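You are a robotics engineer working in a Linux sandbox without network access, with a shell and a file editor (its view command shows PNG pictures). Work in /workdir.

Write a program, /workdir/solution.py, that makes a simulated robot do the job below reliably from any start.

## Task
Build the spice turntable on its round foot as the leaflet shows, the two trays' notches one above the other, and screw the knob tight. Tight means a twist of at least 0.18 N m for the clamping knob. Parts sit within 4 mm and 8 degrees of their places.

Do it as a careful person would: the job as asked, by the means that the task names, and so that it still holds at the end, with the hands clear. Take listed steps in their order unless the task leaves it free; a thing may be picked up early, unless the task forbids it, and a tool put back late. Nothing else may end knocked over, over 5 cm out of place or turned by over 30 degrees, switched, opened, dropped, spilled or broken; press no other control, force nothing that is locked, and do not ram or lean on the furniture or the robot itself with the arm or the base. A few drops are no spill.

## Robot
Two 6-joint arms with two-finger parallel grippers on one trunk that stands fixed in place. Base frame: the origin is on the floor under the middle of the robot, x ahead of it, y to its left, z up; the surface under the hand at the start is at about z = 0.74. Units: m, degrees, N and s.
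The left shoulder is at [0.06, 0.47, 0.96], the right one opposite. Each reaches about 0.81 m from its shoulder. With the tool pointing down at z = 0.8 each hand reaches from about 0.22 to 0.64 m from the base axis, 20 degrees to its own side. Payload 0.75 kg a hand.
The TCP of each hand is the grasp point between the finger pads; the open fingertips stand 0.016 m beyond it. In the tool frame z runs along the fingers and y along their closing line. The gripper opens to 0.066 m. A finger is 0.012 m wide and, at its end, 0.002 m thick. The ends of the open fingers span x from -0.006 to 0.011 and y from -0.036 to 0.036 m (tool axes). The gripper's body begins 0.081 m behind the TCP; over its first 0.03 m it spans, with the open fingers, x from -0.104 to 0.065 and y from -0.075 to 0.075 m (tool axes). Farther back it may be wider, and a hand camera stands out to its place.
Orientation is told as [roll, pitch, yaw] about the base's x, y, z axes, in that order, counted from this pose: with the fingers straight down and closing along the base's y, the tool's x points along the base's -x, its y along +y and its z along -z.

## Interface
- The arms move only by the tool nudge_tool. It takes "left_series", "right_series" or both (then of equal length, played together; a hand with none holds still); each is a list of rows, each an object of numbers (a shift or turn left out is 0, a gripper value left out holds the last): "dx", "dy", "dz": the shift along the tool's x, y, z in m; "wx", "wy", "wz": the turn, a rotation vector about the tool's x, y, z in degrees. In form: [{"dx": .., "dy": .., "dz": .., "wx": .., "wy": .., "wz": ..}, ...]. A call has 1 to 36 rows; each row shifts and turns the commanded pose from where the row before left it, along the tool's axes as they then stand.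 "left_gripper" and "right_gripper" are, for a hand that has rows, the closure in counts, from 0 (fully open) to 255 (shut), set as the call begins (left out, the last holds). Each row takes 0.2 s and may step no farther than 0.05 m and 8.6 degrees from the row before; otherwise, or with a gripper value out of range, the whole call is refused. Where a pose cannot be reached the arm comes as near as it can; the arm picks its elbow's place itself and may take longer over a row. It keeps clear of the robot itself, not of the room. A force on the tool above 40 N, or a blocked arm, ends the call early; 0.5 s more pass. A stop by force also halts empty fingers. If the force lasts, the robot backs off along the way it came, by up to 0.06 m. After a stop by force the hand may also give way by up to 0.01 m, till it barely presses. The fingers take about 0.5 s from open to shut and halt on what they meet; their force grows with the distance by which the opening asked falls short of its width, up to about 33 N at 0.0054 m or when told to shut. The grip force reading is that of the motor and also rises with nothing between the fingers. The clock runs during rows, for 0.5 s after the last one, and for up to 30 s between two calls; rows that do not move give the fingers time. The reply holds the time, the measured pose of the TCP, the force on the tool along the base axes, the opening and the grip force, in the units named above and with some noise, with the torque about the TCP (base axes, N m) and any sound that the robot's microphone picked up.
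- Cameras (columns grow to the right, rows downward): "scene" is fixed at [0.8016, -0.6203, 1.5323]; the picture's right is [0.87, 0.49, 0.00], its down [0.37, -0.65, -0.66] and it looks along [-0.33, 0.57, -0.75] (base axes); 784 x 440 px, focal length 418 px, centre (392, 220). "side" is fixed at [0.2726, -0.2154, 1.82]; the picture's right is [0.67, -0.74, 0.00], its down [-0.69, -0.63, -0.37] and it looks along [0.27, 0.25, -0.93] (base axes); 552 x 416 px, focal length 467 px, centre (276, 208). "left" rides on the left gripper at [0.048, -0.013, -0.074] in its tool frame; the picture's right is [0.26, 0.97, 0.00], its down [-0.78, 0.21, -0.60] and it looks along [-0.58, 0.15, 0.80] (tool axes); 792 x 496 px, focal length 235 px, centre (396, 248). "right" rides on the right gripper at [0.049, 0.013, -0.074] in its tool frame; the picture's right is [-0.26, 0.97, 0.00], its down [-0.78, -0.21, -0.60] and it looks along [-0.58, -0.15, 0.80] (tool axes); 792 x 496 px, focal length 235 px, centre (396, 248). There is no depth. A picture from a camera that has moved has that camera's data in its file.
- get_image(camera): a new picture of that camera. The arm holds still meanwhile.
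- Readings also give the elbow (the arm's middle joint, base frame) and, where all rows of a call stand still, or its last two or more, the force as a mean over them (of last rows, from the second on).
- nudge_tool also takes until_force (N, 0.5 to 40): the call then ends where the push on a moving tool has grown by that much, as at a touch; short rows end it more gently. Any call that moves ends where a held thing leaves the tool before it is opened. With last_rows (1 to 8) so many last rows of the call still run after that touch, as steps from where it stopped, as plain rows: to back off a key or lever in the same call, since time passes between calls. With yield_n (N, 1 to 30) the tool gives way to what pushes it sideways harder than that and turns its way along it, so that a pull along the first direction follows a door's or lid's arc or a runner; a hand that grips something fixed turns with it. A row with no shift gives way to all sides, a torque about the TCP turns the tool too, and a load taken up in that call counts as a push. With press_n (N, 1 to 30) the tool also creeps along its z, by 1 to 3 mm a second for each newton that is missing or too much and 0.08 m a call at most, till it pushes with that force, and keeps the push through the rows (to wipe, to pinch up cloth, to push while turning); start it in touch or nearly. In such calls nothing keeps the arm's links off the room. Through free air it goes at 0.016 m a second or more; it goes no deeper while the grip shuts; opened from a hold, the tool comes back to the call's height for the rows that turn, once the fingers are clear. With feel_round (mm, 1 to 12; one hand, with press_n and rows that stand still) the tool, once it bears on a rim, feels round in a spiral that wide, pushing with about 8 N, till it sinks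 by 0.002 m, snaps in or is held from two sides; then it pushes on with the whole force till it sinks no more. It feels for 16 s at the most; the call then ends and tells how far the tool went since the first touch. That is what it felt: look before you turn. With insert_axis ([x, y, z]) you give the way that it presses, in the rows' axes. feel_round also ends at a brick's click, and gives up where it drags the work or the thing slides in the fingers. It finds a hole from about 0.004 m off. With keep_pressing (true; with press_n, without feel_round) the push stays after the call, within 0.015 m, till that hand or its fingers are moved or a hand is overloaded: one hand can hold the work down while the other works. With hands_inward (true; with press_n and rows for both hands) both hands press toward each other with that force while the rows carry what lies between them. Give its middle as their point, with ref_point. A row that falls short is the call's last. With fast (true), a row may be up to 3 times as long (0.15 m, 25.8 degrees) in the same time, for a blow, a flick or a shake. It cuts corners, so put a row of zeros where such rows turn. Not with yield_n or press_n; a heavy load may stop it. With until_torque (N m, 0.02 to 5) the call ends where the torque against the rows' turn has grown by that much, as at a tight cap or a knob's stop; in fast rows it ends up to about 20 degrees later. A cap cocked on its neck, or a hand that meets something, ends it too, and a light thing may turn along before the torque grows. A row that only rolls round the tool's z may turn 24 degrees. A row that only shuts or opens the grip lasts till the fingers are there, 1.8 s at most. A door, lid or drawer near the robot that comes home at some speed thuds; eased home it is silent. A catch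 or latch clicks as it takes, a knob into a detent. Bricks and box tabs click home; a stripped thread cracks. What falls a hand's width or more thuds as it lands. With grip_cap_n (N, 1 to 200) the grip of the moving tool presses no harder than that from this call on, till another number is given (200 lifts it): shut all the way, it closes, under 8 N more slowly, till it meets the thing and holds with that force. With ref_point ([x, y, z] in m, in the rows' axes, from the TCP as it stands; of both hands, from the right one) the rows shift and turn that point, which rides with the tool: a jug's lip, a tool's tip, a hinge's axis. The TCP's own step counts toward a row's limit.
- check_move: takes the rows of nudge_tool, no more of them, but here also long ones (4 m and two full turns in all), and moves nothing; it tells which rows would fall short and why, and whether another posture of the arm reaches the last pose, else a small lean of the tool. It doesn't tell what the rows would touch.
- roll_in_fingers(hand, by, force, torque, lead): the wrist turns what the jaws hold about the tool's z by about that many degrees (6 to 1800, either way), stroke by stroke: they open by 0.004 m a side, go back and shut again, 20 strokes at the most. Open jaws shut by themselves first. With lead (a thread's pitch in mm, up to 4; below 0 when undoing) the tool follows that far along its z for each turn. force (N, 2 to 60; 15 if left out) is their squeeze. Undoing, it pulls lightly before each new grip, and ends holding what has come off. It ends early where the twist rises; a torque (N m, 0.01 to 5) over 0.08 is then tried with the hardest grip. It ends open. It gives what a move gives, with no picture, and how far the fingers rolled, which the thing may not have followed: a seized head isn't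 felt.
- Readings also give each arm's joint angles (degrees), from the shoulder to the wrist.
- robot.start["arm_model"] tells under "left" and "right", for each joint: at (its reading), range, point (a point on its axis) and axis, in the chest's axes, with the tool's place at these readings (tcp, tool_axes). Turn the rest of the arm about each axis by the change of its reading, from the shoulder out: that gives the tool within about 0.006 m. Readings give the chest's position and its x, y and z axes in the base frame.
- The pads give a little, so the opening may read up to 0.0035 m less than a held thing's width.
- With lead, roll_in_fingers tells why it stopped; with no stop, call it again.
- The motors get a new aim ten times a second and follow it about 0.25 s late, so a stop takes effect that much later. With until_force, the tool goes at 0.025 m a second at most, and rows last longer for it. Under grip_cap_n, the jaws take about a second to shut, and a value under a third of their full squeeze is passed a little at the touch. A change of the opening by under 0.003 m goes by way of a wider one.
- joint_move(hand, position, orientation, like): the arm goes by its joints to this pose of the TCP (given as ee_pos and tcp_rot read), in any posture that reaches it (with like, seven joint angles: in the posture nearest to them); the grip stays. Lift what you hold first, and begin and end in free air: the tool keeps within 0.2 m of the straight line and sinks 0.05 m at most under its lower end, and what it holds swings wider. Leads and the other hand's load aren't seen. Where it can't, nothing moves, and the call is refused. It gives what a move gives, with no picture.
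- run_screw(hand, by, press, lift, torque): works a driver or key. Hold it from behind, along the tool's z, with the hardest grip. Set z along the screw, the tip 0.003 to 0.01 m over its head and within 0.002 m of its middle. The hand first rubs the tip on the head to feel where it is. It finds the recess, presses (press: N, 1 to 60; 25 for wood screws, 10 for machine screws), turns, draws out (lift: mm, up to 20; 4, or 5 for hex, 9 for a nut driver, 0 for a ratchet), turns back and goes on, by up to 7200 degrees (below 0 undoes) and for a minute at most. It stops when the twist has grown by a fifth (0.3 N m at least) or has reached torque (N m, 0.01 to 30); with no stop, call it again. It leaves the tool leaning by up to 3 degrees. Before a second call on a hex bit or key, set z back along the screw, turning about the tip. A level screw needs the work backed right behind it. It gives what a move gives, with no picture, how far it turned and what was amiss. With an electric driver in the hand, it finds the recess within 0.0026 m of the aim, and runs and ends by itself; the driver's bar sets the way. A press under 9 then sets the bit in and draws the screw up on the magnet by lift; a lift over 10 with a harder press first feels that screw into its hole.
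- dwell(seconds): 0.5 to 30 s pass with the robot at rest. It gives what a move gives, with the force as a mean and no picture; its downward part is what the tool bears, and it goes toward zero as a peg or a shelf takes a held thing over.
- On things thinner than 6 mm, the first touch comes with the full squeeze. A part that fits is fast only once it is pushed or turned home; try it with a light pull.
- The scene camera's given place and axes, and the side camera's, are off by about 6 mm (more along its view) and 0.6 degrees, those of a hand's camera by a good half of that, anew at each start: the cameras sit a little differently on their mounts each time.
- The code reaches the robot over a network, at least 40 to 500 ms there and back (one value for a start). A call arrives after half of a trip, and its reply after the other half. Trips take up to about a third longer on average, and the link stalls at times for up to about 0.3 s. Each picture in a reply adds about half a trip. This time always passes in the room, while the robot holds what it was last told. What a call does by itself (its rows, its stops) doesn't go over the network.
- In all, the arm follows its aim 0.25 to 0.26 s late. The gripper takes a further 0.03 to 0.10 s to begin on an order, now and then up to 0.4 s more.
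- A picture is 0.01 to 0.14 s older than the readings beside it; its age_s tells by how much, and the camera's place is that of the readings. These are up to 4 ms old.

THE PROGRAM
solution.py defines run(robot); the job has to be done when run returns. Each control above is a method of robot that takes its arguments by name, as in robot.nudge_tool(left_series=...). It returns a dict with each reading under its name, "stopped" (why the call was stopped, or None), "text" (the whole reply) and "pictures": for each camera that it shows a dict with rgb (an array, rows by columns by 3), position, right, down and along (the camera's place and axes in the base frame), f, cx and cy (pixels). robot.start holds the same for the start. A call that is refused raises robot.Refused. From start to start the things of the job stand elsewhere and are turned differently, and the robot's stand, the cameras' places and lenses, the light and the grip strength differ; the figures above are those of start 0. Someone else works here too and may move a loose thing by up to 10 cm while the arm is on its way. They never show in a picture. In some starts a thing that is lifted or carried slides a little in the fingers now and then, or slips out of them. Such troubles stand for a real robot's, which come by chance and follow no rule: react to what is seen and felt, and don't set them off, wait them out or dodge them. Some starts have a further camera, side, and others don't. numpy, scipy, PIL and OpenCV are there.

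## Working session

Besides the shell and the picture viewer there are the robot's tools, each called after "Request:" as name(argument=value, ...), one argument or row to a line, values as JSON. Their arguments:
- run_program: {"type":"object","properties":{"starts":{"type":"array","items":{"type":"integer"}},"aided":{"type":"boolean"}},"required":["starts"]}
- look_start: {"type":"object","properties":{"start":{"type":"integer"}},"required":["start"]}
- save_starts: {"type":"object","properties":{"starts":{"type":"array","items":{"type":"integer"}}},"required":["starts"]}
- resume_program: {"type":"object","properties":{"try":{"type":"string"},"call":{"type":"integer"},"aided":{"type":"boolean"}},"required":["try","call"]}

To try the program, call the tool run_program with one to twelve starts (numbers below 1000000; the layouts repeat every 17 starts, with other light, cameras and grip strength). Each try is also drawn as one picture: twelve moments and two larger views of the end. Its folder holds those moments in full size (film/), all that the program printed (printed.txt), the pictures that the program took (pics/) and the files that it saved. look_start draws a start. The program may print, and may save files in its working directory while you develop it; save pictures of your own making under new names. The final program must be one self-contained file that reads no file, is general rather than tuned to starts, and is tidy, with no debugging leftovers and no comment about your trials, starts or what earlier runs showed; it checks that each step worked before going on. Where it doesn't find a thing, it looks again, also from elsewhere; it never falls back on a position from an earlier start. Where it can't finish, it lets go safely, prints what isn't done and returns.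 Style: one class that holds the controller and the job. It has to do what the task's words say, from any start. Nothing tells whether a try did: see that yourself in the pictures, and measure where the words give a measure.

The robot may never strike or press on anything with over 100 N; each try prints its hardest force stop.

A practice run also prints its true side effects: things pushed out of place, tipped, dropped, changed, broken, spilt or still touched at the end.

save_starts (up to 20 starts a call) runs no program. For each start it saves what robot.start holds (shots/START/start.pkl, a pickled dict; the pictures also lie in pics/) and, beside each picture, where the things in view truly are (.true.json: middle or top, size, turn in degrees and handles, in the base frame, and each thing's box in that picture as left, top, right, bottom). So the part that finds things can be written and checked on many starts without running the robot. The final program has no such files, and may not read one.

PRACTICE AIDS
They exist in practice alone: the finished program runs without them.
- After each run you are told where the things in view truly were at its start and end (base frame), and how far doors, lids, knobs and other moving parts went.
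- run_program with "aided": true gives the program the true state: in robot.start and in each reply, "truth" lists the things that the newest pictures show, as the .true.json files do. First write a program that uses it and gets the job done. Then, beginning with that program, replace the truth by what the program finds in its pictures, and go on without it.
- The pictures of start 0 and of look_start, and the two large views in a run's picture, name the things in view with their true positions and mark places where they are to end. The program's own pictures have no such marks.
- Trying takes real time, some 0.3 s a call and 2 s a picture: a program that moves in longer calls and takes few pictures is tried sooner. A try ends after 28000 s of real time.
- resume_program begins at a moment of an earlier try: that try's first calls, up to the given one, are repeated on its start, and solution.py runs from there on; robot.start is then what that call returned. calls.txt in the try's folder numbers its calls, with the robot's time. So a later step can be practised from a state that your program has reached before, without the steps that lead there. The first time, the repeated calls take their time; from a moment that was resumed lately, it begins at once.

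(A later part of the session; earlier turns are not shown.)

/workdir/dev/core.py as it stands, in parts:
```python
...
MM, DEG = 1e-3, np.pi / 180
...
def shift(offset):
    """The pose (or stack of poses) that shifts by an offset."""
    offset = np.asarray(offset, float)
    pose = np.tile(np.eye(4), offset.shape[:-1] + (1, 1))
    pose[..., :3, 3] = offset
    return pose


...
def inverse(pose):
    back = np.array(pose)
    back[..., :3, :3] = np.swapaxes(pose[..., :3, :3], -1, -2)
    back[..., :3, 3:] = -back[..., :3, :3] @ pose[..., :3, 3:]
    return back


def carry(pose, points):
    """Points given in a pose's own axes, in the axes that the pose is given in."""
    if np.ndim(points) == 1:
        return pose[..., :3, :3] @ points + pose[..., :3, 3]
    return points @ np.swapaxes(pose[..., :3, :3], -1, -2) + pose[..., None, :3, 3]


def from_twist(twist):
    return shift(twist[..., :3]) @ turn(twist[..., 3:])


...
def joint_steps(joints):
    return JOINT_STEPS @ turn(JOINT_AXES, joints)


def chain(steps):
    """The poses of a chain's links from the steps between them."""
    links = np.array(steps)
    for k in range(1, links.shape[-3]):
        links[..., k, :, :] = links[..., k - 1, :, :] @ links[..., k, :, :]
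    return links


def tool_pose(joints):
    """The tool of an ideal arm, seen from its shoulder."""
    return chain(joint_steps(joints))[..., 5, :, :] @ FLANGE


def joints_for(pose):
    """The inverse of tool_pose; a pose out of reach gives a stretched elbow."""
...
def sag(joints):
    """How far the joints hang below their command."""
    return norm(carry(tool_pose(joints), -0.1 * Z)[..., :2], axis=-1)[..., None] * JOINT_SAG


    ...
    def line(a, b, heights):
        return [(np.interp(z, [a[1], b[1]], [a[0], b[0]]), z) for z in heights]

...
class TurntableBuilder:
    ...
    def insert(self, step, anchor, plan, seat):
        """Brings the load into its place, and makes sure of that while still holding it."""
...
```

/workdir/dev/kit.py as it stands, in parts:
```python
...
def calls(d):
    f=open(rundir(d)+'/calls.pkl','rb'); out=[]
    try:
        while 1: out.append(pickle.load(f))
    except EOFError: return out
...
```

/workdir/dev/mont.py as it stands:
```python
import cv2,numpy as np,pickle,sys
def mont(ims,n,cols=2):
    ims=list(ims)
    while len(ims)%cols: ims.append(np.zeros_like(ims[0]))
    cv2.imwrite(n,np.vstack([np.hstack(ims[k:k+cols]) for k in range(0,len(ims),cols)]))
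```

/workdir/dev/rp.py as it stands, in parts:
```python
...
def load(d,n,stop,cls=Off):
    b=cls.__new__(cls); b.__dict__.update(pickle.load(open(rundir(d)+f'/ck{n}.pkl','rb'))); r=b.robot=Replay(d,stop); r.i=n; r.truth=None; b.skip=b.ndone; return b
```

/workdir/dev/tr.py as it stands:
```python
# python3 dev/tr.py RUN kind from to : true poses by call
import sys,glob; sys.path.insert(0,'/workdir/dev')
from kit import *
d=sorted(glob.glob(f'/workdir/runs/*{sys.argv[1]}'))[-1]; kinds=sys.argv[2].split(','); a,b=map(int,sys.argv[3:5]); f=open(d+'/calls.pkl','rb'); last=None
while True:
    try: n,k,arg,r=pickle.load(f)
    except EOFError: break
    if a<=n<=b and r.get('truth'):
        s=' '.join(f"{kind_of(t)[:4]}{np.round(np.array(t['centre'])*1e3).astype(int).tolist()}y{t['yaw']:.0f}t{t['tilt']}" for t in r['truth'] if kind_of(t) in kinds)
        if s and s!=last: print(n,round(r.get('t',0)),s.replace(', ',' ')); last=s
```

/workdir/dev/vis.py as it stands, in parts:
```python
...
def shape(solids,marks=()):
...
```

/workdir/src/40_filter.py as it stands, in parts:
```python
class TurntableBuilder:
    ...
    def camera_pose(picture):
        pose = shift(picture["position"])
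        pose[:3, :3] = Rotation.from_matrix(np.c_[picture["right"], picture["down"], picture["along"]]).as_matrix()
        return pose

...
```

```bash
cd /workdir; for r in 41 43 35 50 46; do echo "-- $r"; grep -v "head pan" runs/034_start$r/out.txt | awk '/# take foot/{f=1} f&&/push/{print} /=== done foot|TROUBLE/{if(f&&n++>0)exit}' | sed 's/  */ /g; s/\[ /[/g; s/ \]/]/g; s/by \[[^]]*\]//' | head -14 | tail -9; done; python3 - <<'E'
import pickle
for r in (41,43,35,50,46,36):
    f=open(f'/workdir/runs/034_start{r}/calls.pkl','rb'); out=[]
    try:
      while 1:
        n,k,a,rr=pickle.load(f)
        for s in('left','right'):
            if a.get(s+'_gripper')==255: out.append((n,s[0],round(rr[s+'_width']*1e3,1),rr[s+'_finger_force']))
    except EOFError: pass
    print(r,out[:6])
E
```

```text
-- 41
[66 129s] push l 5  err [5.5 8.3 1.9] 4.5 F [9.9 0.4 -8.3] w 56.0
[67 131s] push l 5  err [-0.4 -0.1 2.5] 3.9 F [9.1 -1.5 -11.4] w 56.0
[68 132s] push l 3  err [-2.5 -4.5 2.8] 3.9 F [9.6 -2.2 -11.8] w 56.0
[69 133s] push l 3  err [-3.1 -4.5 3.2] 3.4 F [6.5 -1.8 -10.6] w 56.0
[70 135s] push l 3  err [-0.4 -2.5 3.3] 3.8 F [6.8 -2.4 -12.9] w 56.0
[71 136s] push l 4  err [-0.4 -0.8 3.8] 3.9 F [7.8 -3.6 -13.] w 56.0
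[72 137s] push l 3  err [-1.7 -3.1 4.] 3.7 F [7.2 -0.4 -12.2] w 56.0
[73 138s] push l 3  err [-2.9 -3.5 4.] 3.5 F [7.5 -3.9 -13.8] w 56.0
[74 140s] push l 3  err [0.4 -1.4 4.2] 3.6 F [7.4 -3.4 -13.] w 56.0
-- 43
[74 181s] push l 5  err [-0.9 -0.8 1.] 3.6 F [10.9 -4.5 -8.5] w 56.1
[75 183s] push l 3  err [4.2 1.8 1.2] 4.3 F [11.8 -2.3 -6.6] w 56.1
[76 184s] push l 4  err [-1.8 -4.2 1.1] 3.9 F [8.8 -2.9 -5.7] w 56.1
[77 186s] push l 3  err [-2.4 -2.9 1.2] 3.7 F [9.6 -3.6 -6.5] w 56.1
[78 187s] push l 3  err [4.1 1.1 1.1] 4.3 F [9.7 -3.9 -6.4] w 56.1
[79 189s] push l 4  err [-2.1 -1.8 1.6] 3.9 F [8.3 -2.7 -8.4] w 56.1
[80 190s] push l 3  err [3.9 0.4 1.6] 4.5 F [7.9 -0.4 -6.1] w 56.1
[81 192s] push l 4  err [-1.7 -2.9 1.9] 4.1 F [7.6 -3.3 -8.9] w 56.1
[82 193s] push l 3  err [5.9 1.4 1.8] 4.7 F [10.1 -2.5 -8.2] w 56.1
-- 35
[128 259s] push l 6  err [8.5 20. 0.3] 3.2 F [4.8 3.8 -1.5] w 55.8
[129 261s] push l 7  err [-2.9 3.2 0.2] 2.7 F [4.8 -1.7 -6.6] w 55.8
[130 262s] push l 3  err [5.9 10.7 0.4] 3.1 F [8. 1.9 -3.4] w 55.8
[131 264s] push l 6  err [-6.9 -3.8 0.5] 2.9 F [4.4 1.9 -0.2] w 55.8
[132 265s] push l 2  err [4. 4.8 0.6] 2.9 F [4.6 2.8 -0.5] w 55.8
[133 267s] push l 5  err [-7.7 -6.6 0.7] 3.0 F [-0.6 3. -5.7] w 55.8
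[134 268s] push l 1  err [3.8 1.9 0.8] 2.8 F [3.9 2.9 -6.] w 55.8
[135 269s] push l 4  err [-3.8 -3.6 0.7] 3.1 F [2.1 0.3 -6.6] w 55.8
[136 270s] push l 2  err [6.7 5.1 0.7] 3.5 F [5.5 3.1 -6.5] w 55.8
-- 50
[63 133s] push l 5  err [2.6 1.5 3.4] 3.6 F [7.2 -1.9 -8.8] w 56.2
[64 134s] push l 4  err [0.4 -1.9 2.9] 3.4 F [6.4 -2.2 -8.9] w 56.2
[65 136s] push l 4  err [-1.9 -2.2 3.] 3.0 F [7.2 -1.7 -10.1] w 56.2
[66 137s] push l 3  err [-1.3 -1.9 2.8] 3.3 F [7.9 -3.4 -11.1] w 56.2
[67 139s] push l 3  err [-0.9 -2.4 2.8] 3.4 F [7.3 -2.6 -10.9] w 56.2
[68 140s] push l 3  err [-0.4 -2.1 3.2] 3.4 F [5.8 -3.2 -10.6] w 56.2
[69 142s] push l 3  err [0.4 -0.6 2.8] 3.5 F [6. -2.8 -10.6] w 56.2
[70 143s] push l 4  err [3.1 1.2 3.2] 3.6 F [7.2 -2.3 -9.2] w 56.2
[71 144s] push l 1  err [2.6 1.1 3.2] 3.5 F [7.2 0. -10.3] w 56.2
-- 46
[64 136s] push l 6  err [-0.1 -0.4 4.9] 4.2 F [8.7 -0.8 -8.3] w 56.2
[65 137s] push l 4  err [-0.6 -2.7 4.9] 3.6 F [10.9 -2.8 -10.] w 56.2
[66 139s] push l 3  err [-1.7 -2.8 4.8] 3.6 F [9.2 -2.9 -9.6] w 56.4
[67 140s] push l 3  err [-0.1 -0.5 5.1] 3.6 F [8.9 -1.9 -11.1] w 56.4
[68 142s] push l 4  err [1.7 1.3 5.] 4.0 F [8.4 -1.5 -10.] w 56.4
[69 143s] push l 4  err [-1.9 -2.7 5.] 3.8 F [8.1 -2.7 -11.4] w 56.4
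[70 145s] push l 3  err [0.6 -1. 5.] 4.1 F [7.3 -2.8 -10.8] w 56.4
[71 146s] push l 4  err [1. -0. 6.6] 3.6 F [7.3 -2.7 -9.7] w 56.4
[72 148s] push l 4  err [5. 2.3 7.8] 3.9 F [9. -1.7 -10.3] w 56.2
41 [(40, 'l', 39.8, 33.2), (60, 'l', 57.2, 33.3), (101, 'l', 42.2, 32.4), (135, 'r', 15.4, 33.1), (165, 'l', 46.8, 33.1), (191, 'r', 33.2, 33.4)]
43 [(48, 'l', 43.1, 33.6), (68, 'l', 56.7, 32.9), (106, 'l', 42.2, 33.8), (137, 'r', 15.5, 33.4), (166, 'r', 46.8, 32.6), (198, 'l', 33.2, 33.3)]
35 [(44, 'l', 42.5, 33.6), (65, 'r', 30.8, 32.9), (105, 'l', 46.4, 33.1), (126, 'l', 56.2, 32.6), (159, 'l', 42.5, 32.4), (187, 'l', 42.1, 32.4)]
50 [(35, 'l', 41.0, 26.8), (57, 'l', 57.3, 26.8), (87, 'l', 43.3, 26.9)]
46 [(37, 'l', 43.2, 27.0), (58, 'l', 57.2, 27.0)]
36 [(50, 'r', 31.0, 20.9), (72, 'r', 56.7, 21.4), (117, 'r', 57.7, 20.7), (146, 'r', 57.7, 21.1), (174, 'r', 57.3, 21.1), (201, 'l', 42.8, 21.4)]
```

```bash
cd /workdir && W=330 ./l 034_start46 73 90; echo; W=330 ./l 034_start50 104 120;  W=200 ./l 034_start36 238 253
```

```text
[73] push l 5 by [-19.2 -4.8 -7.8] err [3.1 2.1 9.3] 4.2 F [6.5 1.8 -6.4] w 53.6
 !! 74 nudge_tool stopped in row 5 (left hand): the held thing left the tool; the commanded pose is now the measured one []
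[74] ### TROUBLE the left arm was stopped: stopped in row 5 (left hand): the held thing left the tool; the commanded pose is now the measured one ['bring_foot', 'drag', 'glide', 'drive', 'drive', 'play']
[75] push r 1 by [-0 0 0] err [0.3 0.1 0] 0.1 F [0.3 0.7 0.2] w 66.0
[76] push l 1 by [0 0 0] err [-16.1 -19.6 27.2] 0.9 F [0.2 -0.2 -1.5] w 0.0
[77] move l 16 by [20.6 21 23.1] err [-15.5 -26.2 40.1] 1.9 F [-0.3 2.1 0.4] w 0.0
 !! 79 nudge_tool None ['left hand out of reach, approached as far as the arm can: row 1 (row 1: the arm is stretched; short by 0.008 m and 0.0 degrees)']
[79] ### TROUBLE the left arm was stopped: out of reach ['bring_foot', 'loose', 'search', 'gather', 'travel', 'drive', 'drive', 'play']
 !! 80 nudge_tool None ['left hand out of reach, approached as far as the arm can: row 1 (row 1: the arm is stretched; short by 0.029 m and 0.0 degrees)']
[80] ### TROUBLE the left arm was stopped: out of reach ['recover', 'relax', 'drive', 'drive', 'play']
 !! 81 nudge_tool None ['left hand out of reach, approached as far as the arm can: row 1 (row 1: the arm is stretched; short by 0.029 m and 0.0 degrees)']
[81] ### TROUBLE the left arm was stopped: out of reach ['recover', 'relax', 'drive', 'drive', 'play']
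 !! 82 nudge_tool None ['left hand out of reach, approached as far as the arm can: row 1 (row 1: the arm is stretched; short by 0.028 m and 0.0 degrees)']
[82] ### TROUBLE the left arm was stopped: out of reach ['recover', 'relax', 'drive', 'drive', 'play']
 !! 83 nudge_tool None ['left hand out of reach, approached as far as the arm can: row 1 (row 1: the arm is stretched; short by 0.029 m and 0.0 degrees)']
[83] ### TROUBLE the left arm was stopped: out of reach ['recover', 'relax', 'drive', 'drive', 'play']

[104] push l 2 by [-0.4 0.7 -1.3] err [0.5 -0.7 1.8] 0.2 F [-0.8 1.2 -1.9] w 43.3
[105] look left 7 supp27
[106] look right 11 
[106] fit bearing 87 [90, 78] [-0.4 0.8 -0.1 -0.6 1.8 0.2]
[108] move l 3 by [1.8 6.5 34.4] err [0.2 1.1 -1.6] 0.5 F [1.2 -1.2 -2.2] w 65.9
[109] look left 7 foot27 tray27 divi0 coll18 pole22
[110] look right 13 
[110] fit bearing 76 [82, 61] [1.3 1.3 -2 0 -0.6 -2]
[110] ## seat bearing bear[1 0 788]y73.0t0
[110] === done bearing cpu 52
[110] # take pole right cost 0.8 lean 45 drop 0.0 [0.54 -0.41 0.76]
[111] move l 12 by [-3.5 224.6 120.2] err [-1.2 -3 1.7] 0.9 F [1 -1.4 0.3] w 65.9
 !! 113 nudge_tool None ['the right forearm leant on something, up to 17 N']
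 !! 114 nudge_tool None ['the right forearm leant on something, up to 16 N']
[114] move r 37 by [170.4 -358.3 -140.6] err [5.8 27.3 5.6] 2.9 F [-1.5 3.9 2.2] w 44.9
[115] look right 7 tray0
[115] fit pole 89 [88] [0 0 -0 0 0.1 -0.1]
 !! 116 nudge_tool None ['the right forearm leant on something, up to 19 N']
[116] move r 5 by [13 -25.7 -43] err [1.3 13.4 -0.7] 0.9 F [-1.6 2.8 2] w 44.9
 !! 117 nudge_tool None ['the right forearm leant on something, up to 11 N']
[117] move r 2 by [-1.3 -13.4 0.7] err [2.1 11.5 -2.2] 1.4 F [-2.9 3.4 2.1] w 44.9
[117] ### TROUBLE the right hand has met something ['install', 'pick', 'take_hold', 'close_on', 'close_on', 'settle']
 !! 118 nudge_tool None ['the right forearm leant on something, up to 13 N']
[118] push l 1 by [0 0 -0] err [0.7 0.1 0.1] 0.2 F [0.7 0 0] w 65.9
 !! 119 nudge_tool None ['the right forearm leant on something, up to 13 N']
[119] push r 1 by [0 -0 -0] err [0.5 0.9 -0.2] 0.5 F [1.7 -0.3 -0.1] w 44.9
 !! 120 nudge_tool None ['the right forearm leant on something, up to 6 N']
[238] look right 12 supp42
[238] fit bearing 78 [80, 68] [0.4 0 -0.3 -0.3 0.8 -2]
[240] move l 3 by [-2.3 6.4 34.3] err [0.4 -1.3 1.9] 0.3 F [2.1 -4 -1.9] w 66.0
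[241] look left 8 divi40
[242] look right 11 
[242] fit bearing 67 [72, 62] [-1.1 0.5 -0.3 0.6 -0.4 0.6]
[242] ## seat bearing bear[-1 0 788]y-127.0t0
[242] === done bearing cpu 121
[242] # aside pole
[242] # take pole left cost 6.4 lean 75 drop 0.0 [0.76 0.1 0.74]
[244] move l 21 by [410.4 157.7 142.2] err [-1.9 -4.9 10.6] 0.8 F [-4 1.4 0.8] w 45.0
[245] look left 2 
[245] fit pole 75 [73] [-0.3 0.1 -0 -0 0 -0.3]
[246] move l 4 by [17.7 -5.3 -42.3] err [-1 -1.5 2.4] 1.0 F [-2.7 0.2 2.3] w 45.0
[247] move l 1 by [1 1.5 -2.4] err [-0.8 -1 1.3] 0.3 F [-3.9 1.4 1.6] w 45.0
[248] look left 2 
[248] fit pole 84 [84] [0.1 -0.4 -0 -0 0.1 0.1]
[250] move l 3 by [22.8 -18.2 -9.4] err [0.8 -1.8 1.6] 0.4 F [-3.2 1.5 2] w 38.1
[251] move l 1 by [-0.8 1.7 -1.5] err [0.8 0.6 -4.4] 0.6 F [4.1 -1.6 -2.1] w 38.1
[252] move l 1 by [-0.8 -0.6 4.4] err [0.7 1.1 -6.1] 0.5 F [2.5 0.1 -2.5] w 38.1
[252] ### TROUBLE the left hand has met something ['install', 'prepare', 'put_aside', 'put_aside', 'pick', 'take_hold', 'close_on', 'close_on', 'settle']
```

```bash
cd /workdir && ls runs/034_start50 | grep -v '^o0' ; ls runs/034_start50/pics | head -12; python3 - <<'E'
import sys; sys.path.insert(0,'/workdir/dev')
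import pickle,cv2,numpy as np
from mont import mont
s=pickle.load(open('runs/034_start50/start.pkl','rb'))
ims=[cv2.resize(p['rgb'][...,::-1].copy(),(780,488)) for k,p in s['pictures'].items() if k!='left']
ims.append(cv2.resize(cv2.imread('runs/034_start50/o0115.jpg'),(780,488)))
mont(ims,'v/m.jpg',2)
f=open('runs/034_start50/calls.pkl','rb')
while 1:
    n,k,a,r=pickle.load(f)
    if 112<=n<=118: print(n,r['right_ee_pos'],r['right_joint angles'],r['right_elbow']) if 'right_ee_pos' in r else 0
    if n>118: break
E
```

```text
calls.pkl
calls.txt
ck110.pkl
ck6.pkl
ck76.pkl
core_used.txt
film
film.png
out.txt
pics
printed.txt
solution.py
start.pkl
000_left.json
000_left.png
000_right.json
000_right.png
000_scene.json
000_scene.png
000_side.json
000_side.png
005_left.json
005_left.png
007_right.json
007_right.png
112 [0.3041, -0.2048, 0.9514] [34.9, -4.4, 0.0, 121.1, 29.5, 52.3, -77.4] [0.0901, -0.4491, 1.2639]
113 [0.478, -0.5276, 0.816] [-27.4, 36.9, 0.0, 98.3, 48.5, 70.4, 45.4] [0.262, -0.575, 1.1639]
114 [0.4791, -0.5275, 0.8163] [-27.4, 37.0, 0.0, 98.2, 48.8, 70.4, 45.8] [0.262, -0.575, 1.1639]
116 [0.4936, -0.5391, 0.7728] [-27.9, 45.1, 0.0, 92.6, 49.5, 68.8, 41.8] [0.2848, -0.5889, 1.1299]
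117 [0.4944, -0.5411, 0.7713] [-28.0, 45.7, 0.0, 91.7, 49.0, 69.2, 41.8] [0.286, -0.5899, 1.127]
118 [0.4945, -0.5412, 0.7712] [-28.0, 45.7, 0.0, 91.7, 49.0, 69.2, 41.8] [0.286, -0.5899, 1.127]
```

View /workdir/v/m.jpg

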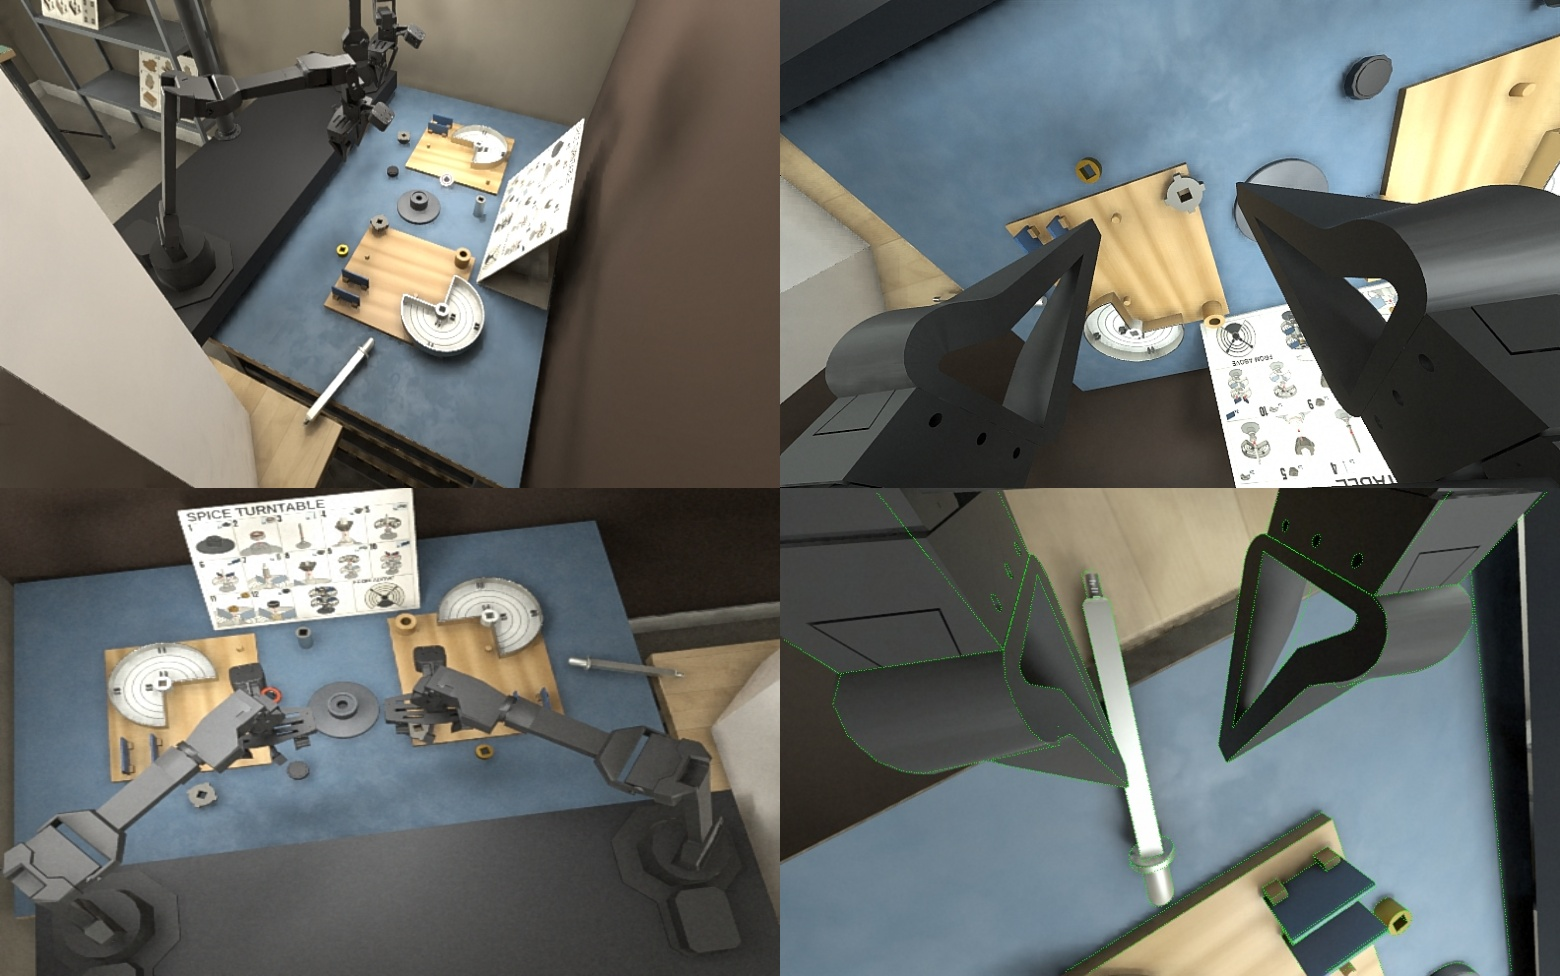

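```bash
cd /workdir && ls shots | wc -l; cat > /tmp/a.py <<'E'
import sys; sys.path.insert(0,'/workdir/dev')
from kit import *
from mont import mont
import glob
f=open('runs/034_start50/calls.pkl','rb')
sh=shift((0.06,-.47,.96))
try:
  while 1:
    n,k,a,r=pickle.load(f)
    if 113<=n and 'right_ee_pos' in r:
        P=shift(r['right_ee_pos']); P[:3,:3]=Rotation.from_euler("xyz", r["right_tcp_rot"], degrees=True).as_matrix() * (-1, 1, -1)
        j=joints_for(inverse(sh)@P); L=sh@chain(joint_steps(j)); print(n,'elbow',L[2,:3,3].round(3),'wrist',L[3,:3,3].round(3),[l for l in r['text'].split('\n') if 'leant' in l])
except EOFError: pass
ims=[]
for d in sorted(glob.glob('shots/*'),key=lambda d:int(d.split('/')[1]))[:40]:
    s=pickle.load(open(d+'/start.pkl','rb'))
    for k in('scene','side'):
        p=s['pictures'].get(k)
        if p is None: continue
        def pr(q):
            q=np.array(q)-p['position']; z=q@p['along']; return (p['cx']+p['f']*(q@p['right'])/z,p['cy']+p['f']*(q@p['down'])/z)
        u,v=pr((.36,-.68,.86)); H,W=p['rgb'].shape[:2]
        if 60<u<W-60 and 60<v<H-60:
            im=p['rgb'][...,::-1].copy()
            cv2.line(im,tuple(map(int,pr((.36,-.68,.74)))),tuple(map(int,pr((.36,-.68,1.)))),(0,0,255),1)
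            cv2.line(im,tuple(map(int,pr((.1,-.68,.74)))),tuple(map(int,pr((.7,-.68,.74)))),(0,0,255),1)
            cv2.putText(im,d,(5,25),0,.8,(0,255,0),2)
            ims.append(cv2.resize(im,(400,260)))
print(len(ims)); mont(ims[:16],'v/m.jpg',4)
E
python3 /tmp/a.py
```

```text
20
113 elbow [ 0.26 -0.57  1.16] wrist [ 0.45 -0.67  0.95] ['the right forearm leant on something, up to 17 N']
114 elbow [ 0.26 -0.57  1.16] wrist [ 0.45 -0.67  0.95] ['the right forearm leant on something, up to 16 N']
116 elbow [ 0.28 -0.59  1.13] wrist [ 0.46 -0.68  0.91] ['the right forearm leant on something, up to 19 N']
117 elbow [ 0.29 -0.59  1.13] wrist [ 0.47 -0.69  0.91] ['the right forearm leant on something, up to 11 N']
118 elbow [ 0.29 -0.59  1.13] wrist [ 0.47 -0.69  0.91] ['the right forearm leant on something, up to 13 N']
119 elbow [ 0.29 -0.59  1.13] wrist [ 0.47 -0.69  0.91] ['the right forearm leant on something, up to 13 N']
120 elbow [ 0.29 -0.59  1.13] wrist [ 0.46 -0.69  0.91] ['the right forearm leant on something, up to 6 N']
121 elbow [ 0.28 -0.59  1.13] wrist [ 0.47 -0.69  0.91] ['the right forearm leant on something, up to 19 N']
122 elbow [ 0.28 -0.59  1.13] wrist [ 0.47 -0.69  0.91] ['the right forearm leant on something, up to 18 N']
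123 elbow [ 0.27 -0.58  1.15] wrist [ 0.46 -0.68  0.93] ['the right forearm leant on something, up to 28 N']
125 elbow [ 0.28 -0.58  1.14] wrist [ 0.47 -0.68  0.93] ['the right forearm leant on something, up to 28 N']
126 elbow [ 0.28 -0.59  1.14] wrist [ 0.47 -0.69  0.92] ['the right forearm leant on something, up to 26 N']
127 elbow [ 0.28 -0.59  1.13] wrist [ 0.47 -0.69  0.92] ['the right forearm leant on something, up to 28 N']
129 elbow [ 0.28 -0.59  1.13] wrist [ 0.47 -0.69  0.92] ['the right forearm leant on something, up to 28 N']
130 elbow [ 0.29 -0.59  1.12] wrist [ 0.47 -0.69  0.91] ['the right forearm leant on something, up to 48 N']
131 elbow [ 0.29 -0.59  1.12] wrist [ 0.47 -0.69  0.91] []
132 elbow [ 0.29 -0.59  1.13] wrist [ 0.47 -0.69  0.91] ['the right forearm leant on something, up to 33 N']
133 elbow [ 0.29 -0.59  1.13] wrist [ 0.47 -0.69  0.91] ['the right forearm leant on something, up to 34 N']
134 elbow [ 0.29 -0.59  1.13] wrist [ 0.47 -0.69  0.91] ['the right forearm leant on something, up to 44 N']
135 elbow [ 0.29 -0.59  1.12] wrist [ 0.47 -0.69  0.91] ['the right forearm leant on something, up to 22 N']
136 elbow [ 0.29 -0.59  1.13] wrist [ 0.47 -0.69  0.91] ['the right forearm leant on something, up to 29 N']
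137 elbow [ 0.29 -0.59  1.13] wrist [ 0.47 -0.69  0.91] ['the right forearm leant on something, up to 33 N']
138 elbow [ 0.29 -0.59  1.13] wrist [ 0.48 -0.69  0.92] ['the right forearm leant on something, up to 46 N']
139 elbow [ 0.29 -0.59  1.13] wrist [ 0.48 -0.69  0.92] ['the right forearm leant on something, up to 22 N']
140 elbow [ 0.29 -0.59  1.13] wrist [ 0.47 -0.69  0.92] ['the right forearm leant on something, up to 35 N']
141 elbow [ 0.29 -0.59  1.13] wrist [ 0.47 -0.69  0.92] ['the right forearm leant on something, up to 37 N']
142 elbow [ 0.29 -0.59  1.13] wrist [ 0.48 -0.69  0.92] ['the right forearm leant on something, up to 45 N']
143 elbow [ 0.29 -0.59  1.13] wrist [ 0.48 -0.69  0.92] ['the right forearm leant on something, up to 15 N']
144 elbow [ 0.29 -0.59  1.13] wrist [ 0.47 -0.69  0.92] ['the right forearm leant on something, up to 35 N']
145 elbow [ 0.29 -0.59  1.13] wrist [ 0.47 -0.69  0.92] ['the right forearm leant on something, up to 36 N']
146 elbow [ 0.29 -0.59  1.13] wrist [ 0.48 -0.69  0.92] ['the right forearm leant on something, up to 48 N']
2
```

View /workdir/v/m.jpg

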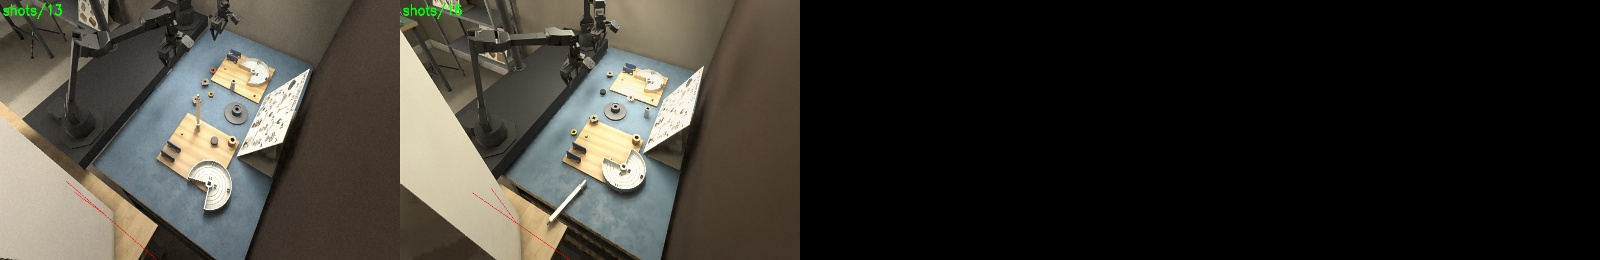

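```bash
cd /workdir && cat > dev/fric.py <<'E'
import sys; sys.path.insert(0,'/workdir/dev')
from kit import *
import glob
np.set_printoptions(precision=2,suppress=True,linewidth=200)
def rd(r,s,sh):
    P=shift(r[s+'_ee_pos']); P[:3,:3]=Rotation.from_euler("xyz", r[s+"_tcp_rot"], degrees=True).as_matrix() * (-1, 1, -1); return inverse(sh)@P
def data(d,s):
    sh=shift((0.06,.47 if s=='left' else -.47,.96)); st=pickle.load(open(d+'/start.pkl','rb')); C=rd(st,s,sh); last=joints_for(C); out=[]
    free={int(l[1:].split()[0]) for l in open(d+'/out.txt') if l.startswith('[') and '] move '+s[0] in l}
    f=open(d+'/calls.pkl','rb'); path=[joints_for(C)]
    try:
      while 1:
        n,k,a,r=pickle.load(f)
        if s+'_series' in a:
            for row in a[s+'_series']:
                C=C@from_twist(np.array([row.get(x,0) for x in('dx','dy','dz','wx','wy','wz')])*(1,1,1,DEG,DEG,DEG)); path.append(joints_for(C))
            if r['stopped'] or 'out of reach' in r['text']: C=rd(r,s,sh); path=[joints_for(C)]; last=path[0]; continue
            j=joints_for(rd(r,s,sh)); out.append(Record(n=n,cmd=joints_for(C),j=j,last=last,free=n in free,path=np.array(path),w=r[s+'_width'])); path=path[-1:]
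        if s+'_ee_pos' in r: last=joints_for(rd(r,s,sh))
    except EOFError: pass
    return out
if __name__=='__main__':
  for d in sorted(glob.glob('runs/03[34]*')):
    for s in('left','right'):
        D=[o for o in data(d,s) if o.free]
        if len(D)<25: continue
        res=[];sd=[]
        for k in range(6):
            A=[];y=[]
            for o in D:
                dj=o.j[k]-o.last[k]
                if len(o.path)<7 and abs(dj)>.15*DEG:
                    r=norm(carry(tool_pose(o.j),-.1*Z)[:2]); A.append([np.sign(dj),1,r-.45]); y.append((o.cmd[k]-o.j[k]+sag(o.j)[k])/DEG)
            A=np.array(A);y=np.array(y); c=np.linalg.lstsq(A,y,rcond=None)[0]; res.append(c); sd.append(np.std(y-A@c))
        res=np.array(res); print(d[5:],s[0],len(D),'fric',res[:,0],'off',res[:,1],'slope',res[1:3,2],'sd',np.array(sd))
E
python3 dev/fric.py
```

```text
033_start21 l 118 fric [0.27 0.67 0.46 0.37 0.08 0.32] off [ 0.19  1.04 -0.62  0.46 -0.3  -0.23] slope [-0.72  0.69] sd [0.16 0.4  0.45 1.13 0.43 0.97]
033_start21 r 148 fric [0.31 0.64 0.55 0.17 0.09 0.22] off [-0.12  1.23 -0.7  -0.39 -0.19  0.19] slope [ 0.06 -0.06] sd [0.13 0.31 0.41 0.83 0.31 0.59]
033_start22 l 119 fric [0.31 0.69 0.37 0.14 0.13 0.33] off [ 0.09  0.67 -0.46  0.23 -0.17 -0.06] slope [-0.58  1.32] sd [0.19 0.28 0.41 0.55 0.35 0.33]
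033_start22 r 190 fric [0.25 0.82 0.44 0.17 0.08 0.1 ] off [-0.12  0.92 -0.47 -0.19 -0.12  0.05] slope [-0.47  0.34] sd [0.11 0.47 0.52 0.64 0.29 0.44]
033_start34 l 167 fric [0.29 0.73 0.45 0.21 0.08 0.24] off [ 0.02  0.83 -0.46  0.26 -0.31 -0.15] slope [0.07 0.79] sd [0.15 0.26 0.41 0.89 0.26 0.73]
033_start34 r 108 fric [0.21 0.64 0.38 0.16 0.05 0.23] off [-0.12  1.18 -0.77 -0.57  0.06  0.2 ] slope [-2.34  2.82] sd [0.13 0.49 0.51 0.68 0.32 0.59]
034_start35 l 170 fric [ 0.26  0.73  0.33 -0.02  0.09 -0.  ] off [-0.    1.01 -0.9  -0.06  0.09  0.14] slope [ 3.86 -2.63] sd [0.17 0.55 0.59 2.23 0.45 2.14]
034_start35 r 126 fric [0.25 0.76 0.53 0.22 0.03 0.26] off [ 0.25  1.08 -0.5  -0.8  -0.44  0.53] slope [-0.44  0.04] sd [0.23 0.32 0.48 0.97 0.36 0.65]
034_start36 l 48 fric [0.22 0.7  0.43 0.11 0.07 0.13] off [-0.03  0.52 -0.35 -0.87 -0.34  0.58] slope [-0.83  0.6 ] sd [0.06 0.38 0.43 0.68 0.31 0.73]
034_start36 r 60 fric [0.29 0.79 0.68 0.02 0.18 0.15] off [-0.06  1.01 -0.47 -0.51  0.04  0.36] slope [-1.01  0.46] sd [0.12 0.33 0.66 0.25 0.36 0.27]
034_start41 l 142 fric [0.26 0.72 0.41 0.38 0.06 0.33] off [ 0.16  0.94 -1.09  0.01  0.18 -0.1 ] slope [ 1.48 -0.52] sd [0.22 0.32 0.56 0.87 0.41 0.52]
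034_start41 r 105 fric [0.34 0.73 0.44 0.15 0.11 0.27] off [-0.22  1.07 -0.71 -0.61  0.04  0.26] slope [ 0.68 -1.13] sd [0.13 0.21 0.4  0.65 0.27 0.39]
034_start43 l 118 fric [0.32 0.86 0.61 0.21 0.11 0.25] off [ 0.1   0.58  0.06  0.11 -0.57 -0.  ] slope [-2.39  2.89] sd [0.17 0.48 0.91 0.86 0.48 0.66]
034_start43 r 155 fric [0.36 0.74 0.37 0.15 0.08 0.3 ] off [-0.03  0.86 -0.3  -0.54 -0.22  0.37] slope [-0.91  1.79] sd [0.2  0.3  0.46 0.85 0.3  0.48]
034_start46 l 25 fric [0.21 0.86 0.66 0.02 0.19 0.08] off [ 0.14  0.84 -0.22  0.49 -0.51 -0.21] slope [-0.51  0.66] sd [0.08 0.32 0.42 0.23 0.26 0.24]
034_start50 l 41 fric [ 0.27  0.81  0.25  0.08 -0.05  0.21] off [-0.13  0.88 -0.49 -0.17 -0.25  0.09] slope [-1.43  2.21] sd [0.05 0.27 0.26 0.37 0.15 0.22]
```

```bash
cd /workdir && cat > /tmp/a.py <<'E'
import sys; sys.path.insert(0,'/workdir/dev')
from fric import *
rows={k:[] for k in range(6)}
for d in sorted(glob.glob('runs/03[1-4]*')):
  if not os.path.exists(d+'/calls.pkl'): continue
  for s in('left','right'):
    D=data(d,s)
    for a,b in zip(D,D[1:]):
        if a.free and b.free and b.n==a.n+1 and len(b.path)<=3:
            r=norm(carry(tool_pose(b.j),-.1*Z)[:2])
            for k in range(6):
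                d1,d2=(a.j-a.last)[k]/DEG,(b.j-b.last)[k]/DEG; dc=(b.cmd-a.cmd)[k]/DEG
                if abs(d1)>.1: rows[k].append((r,d2*np.sign(d1),dc*np.sign(d1),b.j[1]/DEG,(b.j[1]+b.j[2])/DEG))
import matplotlib; matplotlib.use('Agg'); import matplotlib.pyplot as P
fig,ax=P.subplots(2,3,figsize=(15,9))
for k in range(6):
    R=np.array(rows[k]); A=ax.flat[k]; sc=A.scatter(R[:,2],R[:,1],c=R[:,0],s=7,cmap='jet'); A.grid(); A.set_title(str(k)); A.set_xlim(-3,1.5); A.set_ylim(-1.5,1.5)
    f=2*JOINT_FRICTION[k]/DEG; A.plot([-3,-f,0,1.5],[-3+f,0,0,1.5],'k',lw=.5)
fig.colorbar(sc); fig.tight_layout(); fig.savefig('v/m.png',dpi=90)
E
python3 /tmp/a.py
```

```text
Traceback (most recent call last):
  File "/tmp/a.py", line 14, in <module>
    import matplotlib; matplotlib.use('Agg'); import matplotlib.pyplot as P
    ^^^^^^^^^^^^^^^^^
ModuleNotFoundError: No module named 'matplotlib'
```

View /workdir/v/m.png

```text
The path /workdir/v/m.png does not exist. Please provide a valid path.
```

```bash
cd /workdir && sed -i '/^import matplotlib/,$d' /tmp/a.py && cat >> /tmp/a.py <<'E'
for k in range(6):
    R=np.array(rows[k]); print('joint',k)
    for lo,hi in((.2,.4),(.4,.48),(.48,.55),(.55,.6),(.6,.8)):
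        m=(R[:,0]>lo)&(R[:,0]<hi); rev=m&(R[:,1]<-.05); fw=m&(R[:,1]>.05)
        f=(R[rev,1]-R[rev,2])/2; g=R[fw,1]-R[fw,2]
        if rev.sum()>3: print(' ',lo,hi,'rev',rev.sum(),np.percentile(f,[15,50,85]),'fwd',fw.sum(),np.percentile(g,[15,50,85]) if fw.sum() else '')
E
python3 /tmp/a.py
```

```text
joint 0
  0.2 0.4 rev 8 [-0.01  0.22  0.25] fwd 32 [0.   0.09 0.21]
joint 1
  0.2 0.4 rev 8 [0.48 0.56 0.59] fwd 46 [0.03 0.12 0.23]
  0.48 0.55 rev 13 [-0.04  0.03  0.42] fwd 69 [0.02 0.13 0.51]
  0.55 0.6 rev 13 [-0.02  0.07  0.67] fwd 40 [0.03 0.21 1.25]
  0.6 0.8 rev 8 [-0.12  0.08  0.66] fwd 16 [0.08 0.27 1.4 ]
joint 2
  0.2 0.4 rev 27 [0.32 0.39 0.45] fwd 36 [0.03 0.15 0.44]
  0.4 0.48 rev 34 [0.15 0.32 0.4 ] fwd 42 [-0.    0.13  0.39]
  0.48 0.55 rev 65 [0.11 0.31 0.46] fwd 65 [0.04 0.29 0.56]
  0.55 0.6 rev 45 [0.07 0.29 0.46] fwd 39 [0.02 0.43 1.13]
  0.6 0.8 rev 19 [0.07 0.28 0.52] fwd 20 [0.27 0.41 1.2 ]
joint 3
  0.2 0.4 rev 30 [-0.39 -0.09  0.04] fwd 39 [0.05 0.36 1.6 ]
  0.4 0.48 rev 30 [-0.14 -0.05  0.08] fwd 46 [0.05 0.19 0.35]
  0.48 0.55 rev 45 [-0.07  0.01  0.08] fwd 56 [-0.01  0.13  0.3 ]
  0.55 0.6 rev 24 [-0.09 -0.01  0.04] fwd 28 [0.03 0.14 0.37]
  0.6 0.8 rev 15 [-0.11 -0.06  0.06] fwd 21 [0.06 0.22 0.41]
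joint 4
  0.2 0.4 rev 22 [-0.1   0.    0.06] fwd 43 [0.05 0.2  0.29]
  0.4 0.48 rev 36 [-0.12 -0.04  0.06] fwd 51 [0.02 0.18 0.36]
  0.48 0.55 rev 70 [-0.19 -0.06  0.08] fwd 84 [-0.    0.2   0.44]
  0.55 0.6 rev 46 [-0.19 -0.08  0.02] fwd 43 [-0.04  0.25  0.47]
  0.6 0.8 rev 16 [-0.12 -0.01  0.06] fwd 16 [0.1  0.28 0.76]
joint 5
  0.2 0.4 rev 31 [-0.36 -0.05  0.21] fwd 43 [0.07 0.39 1.05]
  0.4 0.48 rev 27 [-0.07  0.11  0.19] fwd 57 [0.02 0.2  0.67]
  0.48 0.55 rev 50 [0.03 0.13 0.23] fwd 64 [0.03 0.21 0.49]
  0.55 0.6 rev 32 [-0.04  0.15  0.24] fwd 32 [0.   0.19 0.53]
  0.6 0.8 rev 18 [-0.04  0.05  0.29] fwd 17 [-0.    0.29  0.61]
```

```bash
cd /workdir && cat > /tmp/a.py <<'E'
import sys; sys.path.insert(0,'/workdir/dev')
from fric import *
for s,lo,hi in(('left',246,252),('right',64,71),('right',113,116)):
    D=data('runs/034_start36',s)
    for a,b in zip(D,D[1:]):
        if lo<=b.n<=hi: print(b.n,'j',b.j[:5]/DEG,'dcmd',(b.cmd-a.cmd)[[0,1,2,4]]/DEG,'dj',(b.j-b.last)[[0,1,2,4]]/DEG,'cmd-j',(b.cmd-b.j)[[0,1,2,4]]/DEG)
E
python3 /tmp/a.py; python3 dev/tr.py 034_start36 pole 244 253
```

```text
246 j [-23.31  54.7  -39.45 -91.63  16.64] dcmd [ 0.06  7.77 -7.53  0.06] dj [-0.02  7.64 -7.02 -0.19] cmd-j [ 0.29 -0.22 -0.27  0.03]
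247 j [-23.24  54.79 -39.52 -91.07  16.73] dcmd [ 0.08  0.14 -0.11  0.21] dj [ 0.06  0.09 -0.07  0.09] cmd-j [ 0.31 -0.18 -0.3   0.15]
249 j [-23.21  54.88 -39.68 -91.56  16.65] dcmd [0. 0. 0. 0.] dj [ 0.03  0.09 -0.16 -0.07] cmd-j [ 0.28 -0.26 -0.15  0.22]
250 j [-24.06  67.55 -63.47 -55.09  19.38] dcmd [ -1.28  12.03 -22.63   2.07] dj [ -0.86  12.68 -23.79   2.73] cmd-j [-0.15 -0.91  1.02 -0.44]
251 j [-23.9   67.5  -62.64 -55.45  19.35] dcmd [ 0.58 -1.39  1.55 -0.17] dj [ 0.17 -0.05  0.82 -0.03] cmd-j [ 0.27 -2.26  1.75 -0.58]
252 j [-23.85  67.42 -62.15 -56.54  19.18] dcmd [-0.13 -0.33  0.22 -0.02] dj [ 0.05 -0.08  0.49 -0.18] cmd-j [ 0.1  -2.5   1.47 -0.42]
64 j [ 41.34  59.85 -42.58  -7.21  38.11] dcmd [ 0.06  8.1  -8.28  0.23] dj [ 0.09  8.17 -8.54  0.34] cmd-j [ 0.34  0.26 -0.5  -0.13]
65 j [ 41.39  59.97 -42.75  -7.12  38.02] dcmd [ 0.05 -1.2   1.32 -0.47] dj [ 0.05  0.12 -0.17 -0.08] cmd-j [ 0.35 -1.05  0.99 -0.52]
66 j [ 41.37  59.9  -42.4   -6.99  37.84] dcmd [ 0.04 -0.11  0.47 -0.34] dj [-0.02 -0.07  0.35 -0.18] cmd-j [ 0.41 -1.09  1.11 -0.68]
68 j [ 41.39  68.91 -55.71  -6.22  42.41] dcmd [ -0.72   9.82 -13.84   4.44] dj [  0.02   9.   -13.31   4.57] cmd-j [-0.33 -0.28  0.58 -0.81]
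69 j [ 41.36  68.99 -55.66  -6.1   42.46] dcmd [-0.09 -1.54  1.77 -0.74] dj [-0.03  0.08  0.05  0.05] cmd-j [-0.39 -1.9   2.29 -1.6 ]
70 j [ 41.28  69.08 -55.16  -6.15  42.06] dcmd [-0.08 -0.35  0.57 -0.42] dj [-0.08  0.09  0.5  -0.4 ] cmd-j [-0.39 -2.34  2.36 -1.62]
71 j [ 41.25  68.44 -54.38  -6.18  41.63] dcmd [-0.04 -0.49  0.29 -0.16] dj [-0.03 -0.64  0.78 -0.43] cmd-j [-0.4  -2.19  1.87 -1.34]
113 j [ 46.6   60.16 -41.54  -9.16  47.28] dcmd [-0.58  5.88 -6.55  0.66] dj [-0.    5.53 -5.89  0.33] cmd-j [-0.42 -0.48 -1.7   0.22]
114 j [ 46.37  60.88 -43.22  -8.77  48.41] dcmd [-0.17  0.33 -0.68  0.36] dj [-0.23  0.72 -1.68  1.13] cmd-j [-0.37 -0.86 -0.7  -0.55]
115 j [ 46.29  60.76 -42.4   -8.67  47.57] dcmd [-0.03 -1.27  1.27 -0.45] dj [-0.08 -0.12  0.82 -0.84] cmd-j [-0.32 -2.01 -0.26 -0.16]
116 j [ 46.3   60.91 -42.46  -9.28  47.79] dcmd [ 0.11 -0.11 -0.03  0.3 ] dj [ 0.    0.15 -0.06  0.22] cmd-j [-0.21 -2.27 -0.23 -0.09]
244 546 pole[759 95 855]y110t0
```

```bash
cd /workdir && cat > /tmp/a.py <<'E'
import sys; sys.path.insert(0,'/workdir/dev')
from fric import *
import re
G=[]
for d in sorted(glob.glob('runs/03[1-4]*')):
  if not os.path.exists(d+'/calls.pkl'): continue
  for s in('left','right'):
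    D=[o for o in data(d,s) if o.free and len(o.path)<8 and o.w>.02]
    if len(D)>15: G.append((d[5:]+s[0],D))
def lev(j):
    L=chain(joint_steps(j)); h=carry(tool_pose(j),-.1*Z); u=np.array([np.cos(j[0]),np.sin(j[0]),0])
    return h@u,L[2,:3,3]@u,L[3,:3,3]@u
for k in(0,1,2,4):
    A=[];y=[];g=[]
    for i,(n,D) in enumerate(G):
        for o in D:
            dj=o.j[k]-o.last[k]; dl=o.path[-1][k]-o.path[-2][k]
            if abs(dj)>.3*DEG and dj*dl>0 and o.j[4]>20*DEG:
                h,e,w=lev(o.j); t={0:h,1:h,2:h-e,4:h-w}[k]; s=np.sign(dj)
                A.append([s,s*t,1,t,e*(k==1),s*e*(k==1)]); y.append((o.cmd[k]-o.j[k])/DEG); g.append(i)
    A=np.array(A);y=np.array(y);g=np.array(g); w=np.ones(len(y))
    for _ in range(8):
        c=np.linalg.lstsq(A*w[:,None],y*w,rcond=None)[0]; r=y-A@c; w=1/np.sqrt(1+(r/.2)**2)
    print('joint',k,len(y),'sign,sign*t,1,t,e,s*e',c,'mad',np.median(abs(r)).round(3),'t range',np.percentile(A[:,3],[3,50,97]))
    if k in(1,2): print(' '.join(f'{n[9:]}:{np.median(r[g==i]):.2f}/{np.median((r*A[:,0])[g==i]):.2f}' for i,(n,D) in enumerate(G)))
    else: continue
    for lo,hi in zip(np.percentile(A[:,3],[0,20,40,60,80,92]),np.percentile(A[:,3],[20,40,60,80,92,100])):
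        m=(A[:,3]>=lo)&(A[:,3]<=hi); print(f'   t {lo:.2f}-{hi:.2f}',[(int((m&(A[:,0]==s)).sum()),np.percentile(y[m&(A[:,0]==s)],[20,50,80])) for s in(1,-1)])
E
python3 /tmp/a.py
```

```text
joint 0 267 sign,sign*t,1,t,e,s*e [ 0.3  -0.01 -0.01  0.03  0.    0.  ] mad 0.117 t range [0.28 0.48 0.6 ]
joint 1 523 sign,sign*t,1,t,e,s*e [ 0.16  0.54  1.06 -1.97 -2.82  1.77] mad 0.231 t range [0.28 0.49 0.62]
21l:0.12/0.02 21r:0.24/0.07 22l:-0.27/-0.24 22r:0.13/0.07 34l:-0.20/-0.01 34r:0.20/0.02 35l:0.21/-0.01 35r:-0.00/-0.00 36l:-0.35/-0.27 36r:0.03/0.04 41l:0.01/-0.00 41r:0.16/0.06 43l:-0.31/-0.03 43r:-0.20/-0.14 46l:-0.11/0.08 50l:-0.05/-0.02
   t 0.22-0.39 [(71, array([0.27, 0.56, 0.76])), (34, array([-0.82, -0.59, -0.35]))]
   t 0.39-0.47 [(61, array([0.22, 0.44, 0.65])), (43, array([-1.21, -0.92, -0.76]))]
   t 0.47-0.51 [(59, array([-0.05,  0.35,  0.58])), (46, array([-1.63, -1.29, -0.95]))]
   t 0.51-0.56 [(71, array([-0.32,  0.23,  0.48])), (33, array([-1.78, -1.46, -1.07]))]
   t 0.56-0.60 [(45, array([-0.2 ,  0.07,  0.32])), (18, array([-2.32, -2.1 , -1.75]))]
   t 0.60-0.65 [(34, array([-0.39, -0.14,  0.11])), (8, array([-2.35, -2.05, -1.81]))]
joint 2 599 sign,sign*t,1,t,e,s*e [ 0.37  0.41 -0.07  0.79  0.    0.  ] mad 0.329 t range [0.14 0.3  0.35]
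21l:-0.09/-0.05 21r:-0.24/0.14 22l:0.21/-0.10 22r:-0.04/0.05 34l:0.17/0.03 34r:-0.04/-0.08 35l:-0.15/-0.03 35r:0.10/0.16 36l:0.15/-0.03 36r:0.28/0.24 41l:-0.36/0.01 41r:-0.29/-0.10 43l:0.42/-0.00 43r:0.31/-0.10 46l:0.31/-0.18 50l:0.23/-0.23
   t 0.03-0.23 [(38, array([0.3 , 0.43, 0.72])), (82, array([-0.59, -0.39, -0.13]))]
   t 0.23-0.29 [(40, array([0.28, 0.63, 0.99])), (80, array([-0.6 , -0.27,  0.25]))]
   t 0.29-0.30 [(41, array([0.29, 0.77, 1.3 ])), (78, array([-0.9 , -0.42,  0.17]))]
   t 0.30-0.32 [(59, array([0.15, 0.64, 1.03])), (61, array([-0.98, -0.14,  0.43]))]
   t 0.32-0.34 [(38, array([0.18, 0.65, 1.34])), (34, array([-0.87, -0.42,  0.37]))]
   t 0.34-0.36 [(28, array([0.16, 0.68, 1.19])), (20, array([-0.6 , -0.06,  0.71]))]
joint 4 674 sign,sign*t,1,t,e,s*e [ 0.11 -1.12 -0.2  -2.98  0.    0.  ] mad 0.281 t range [-0.02  0.02  0.06]
```

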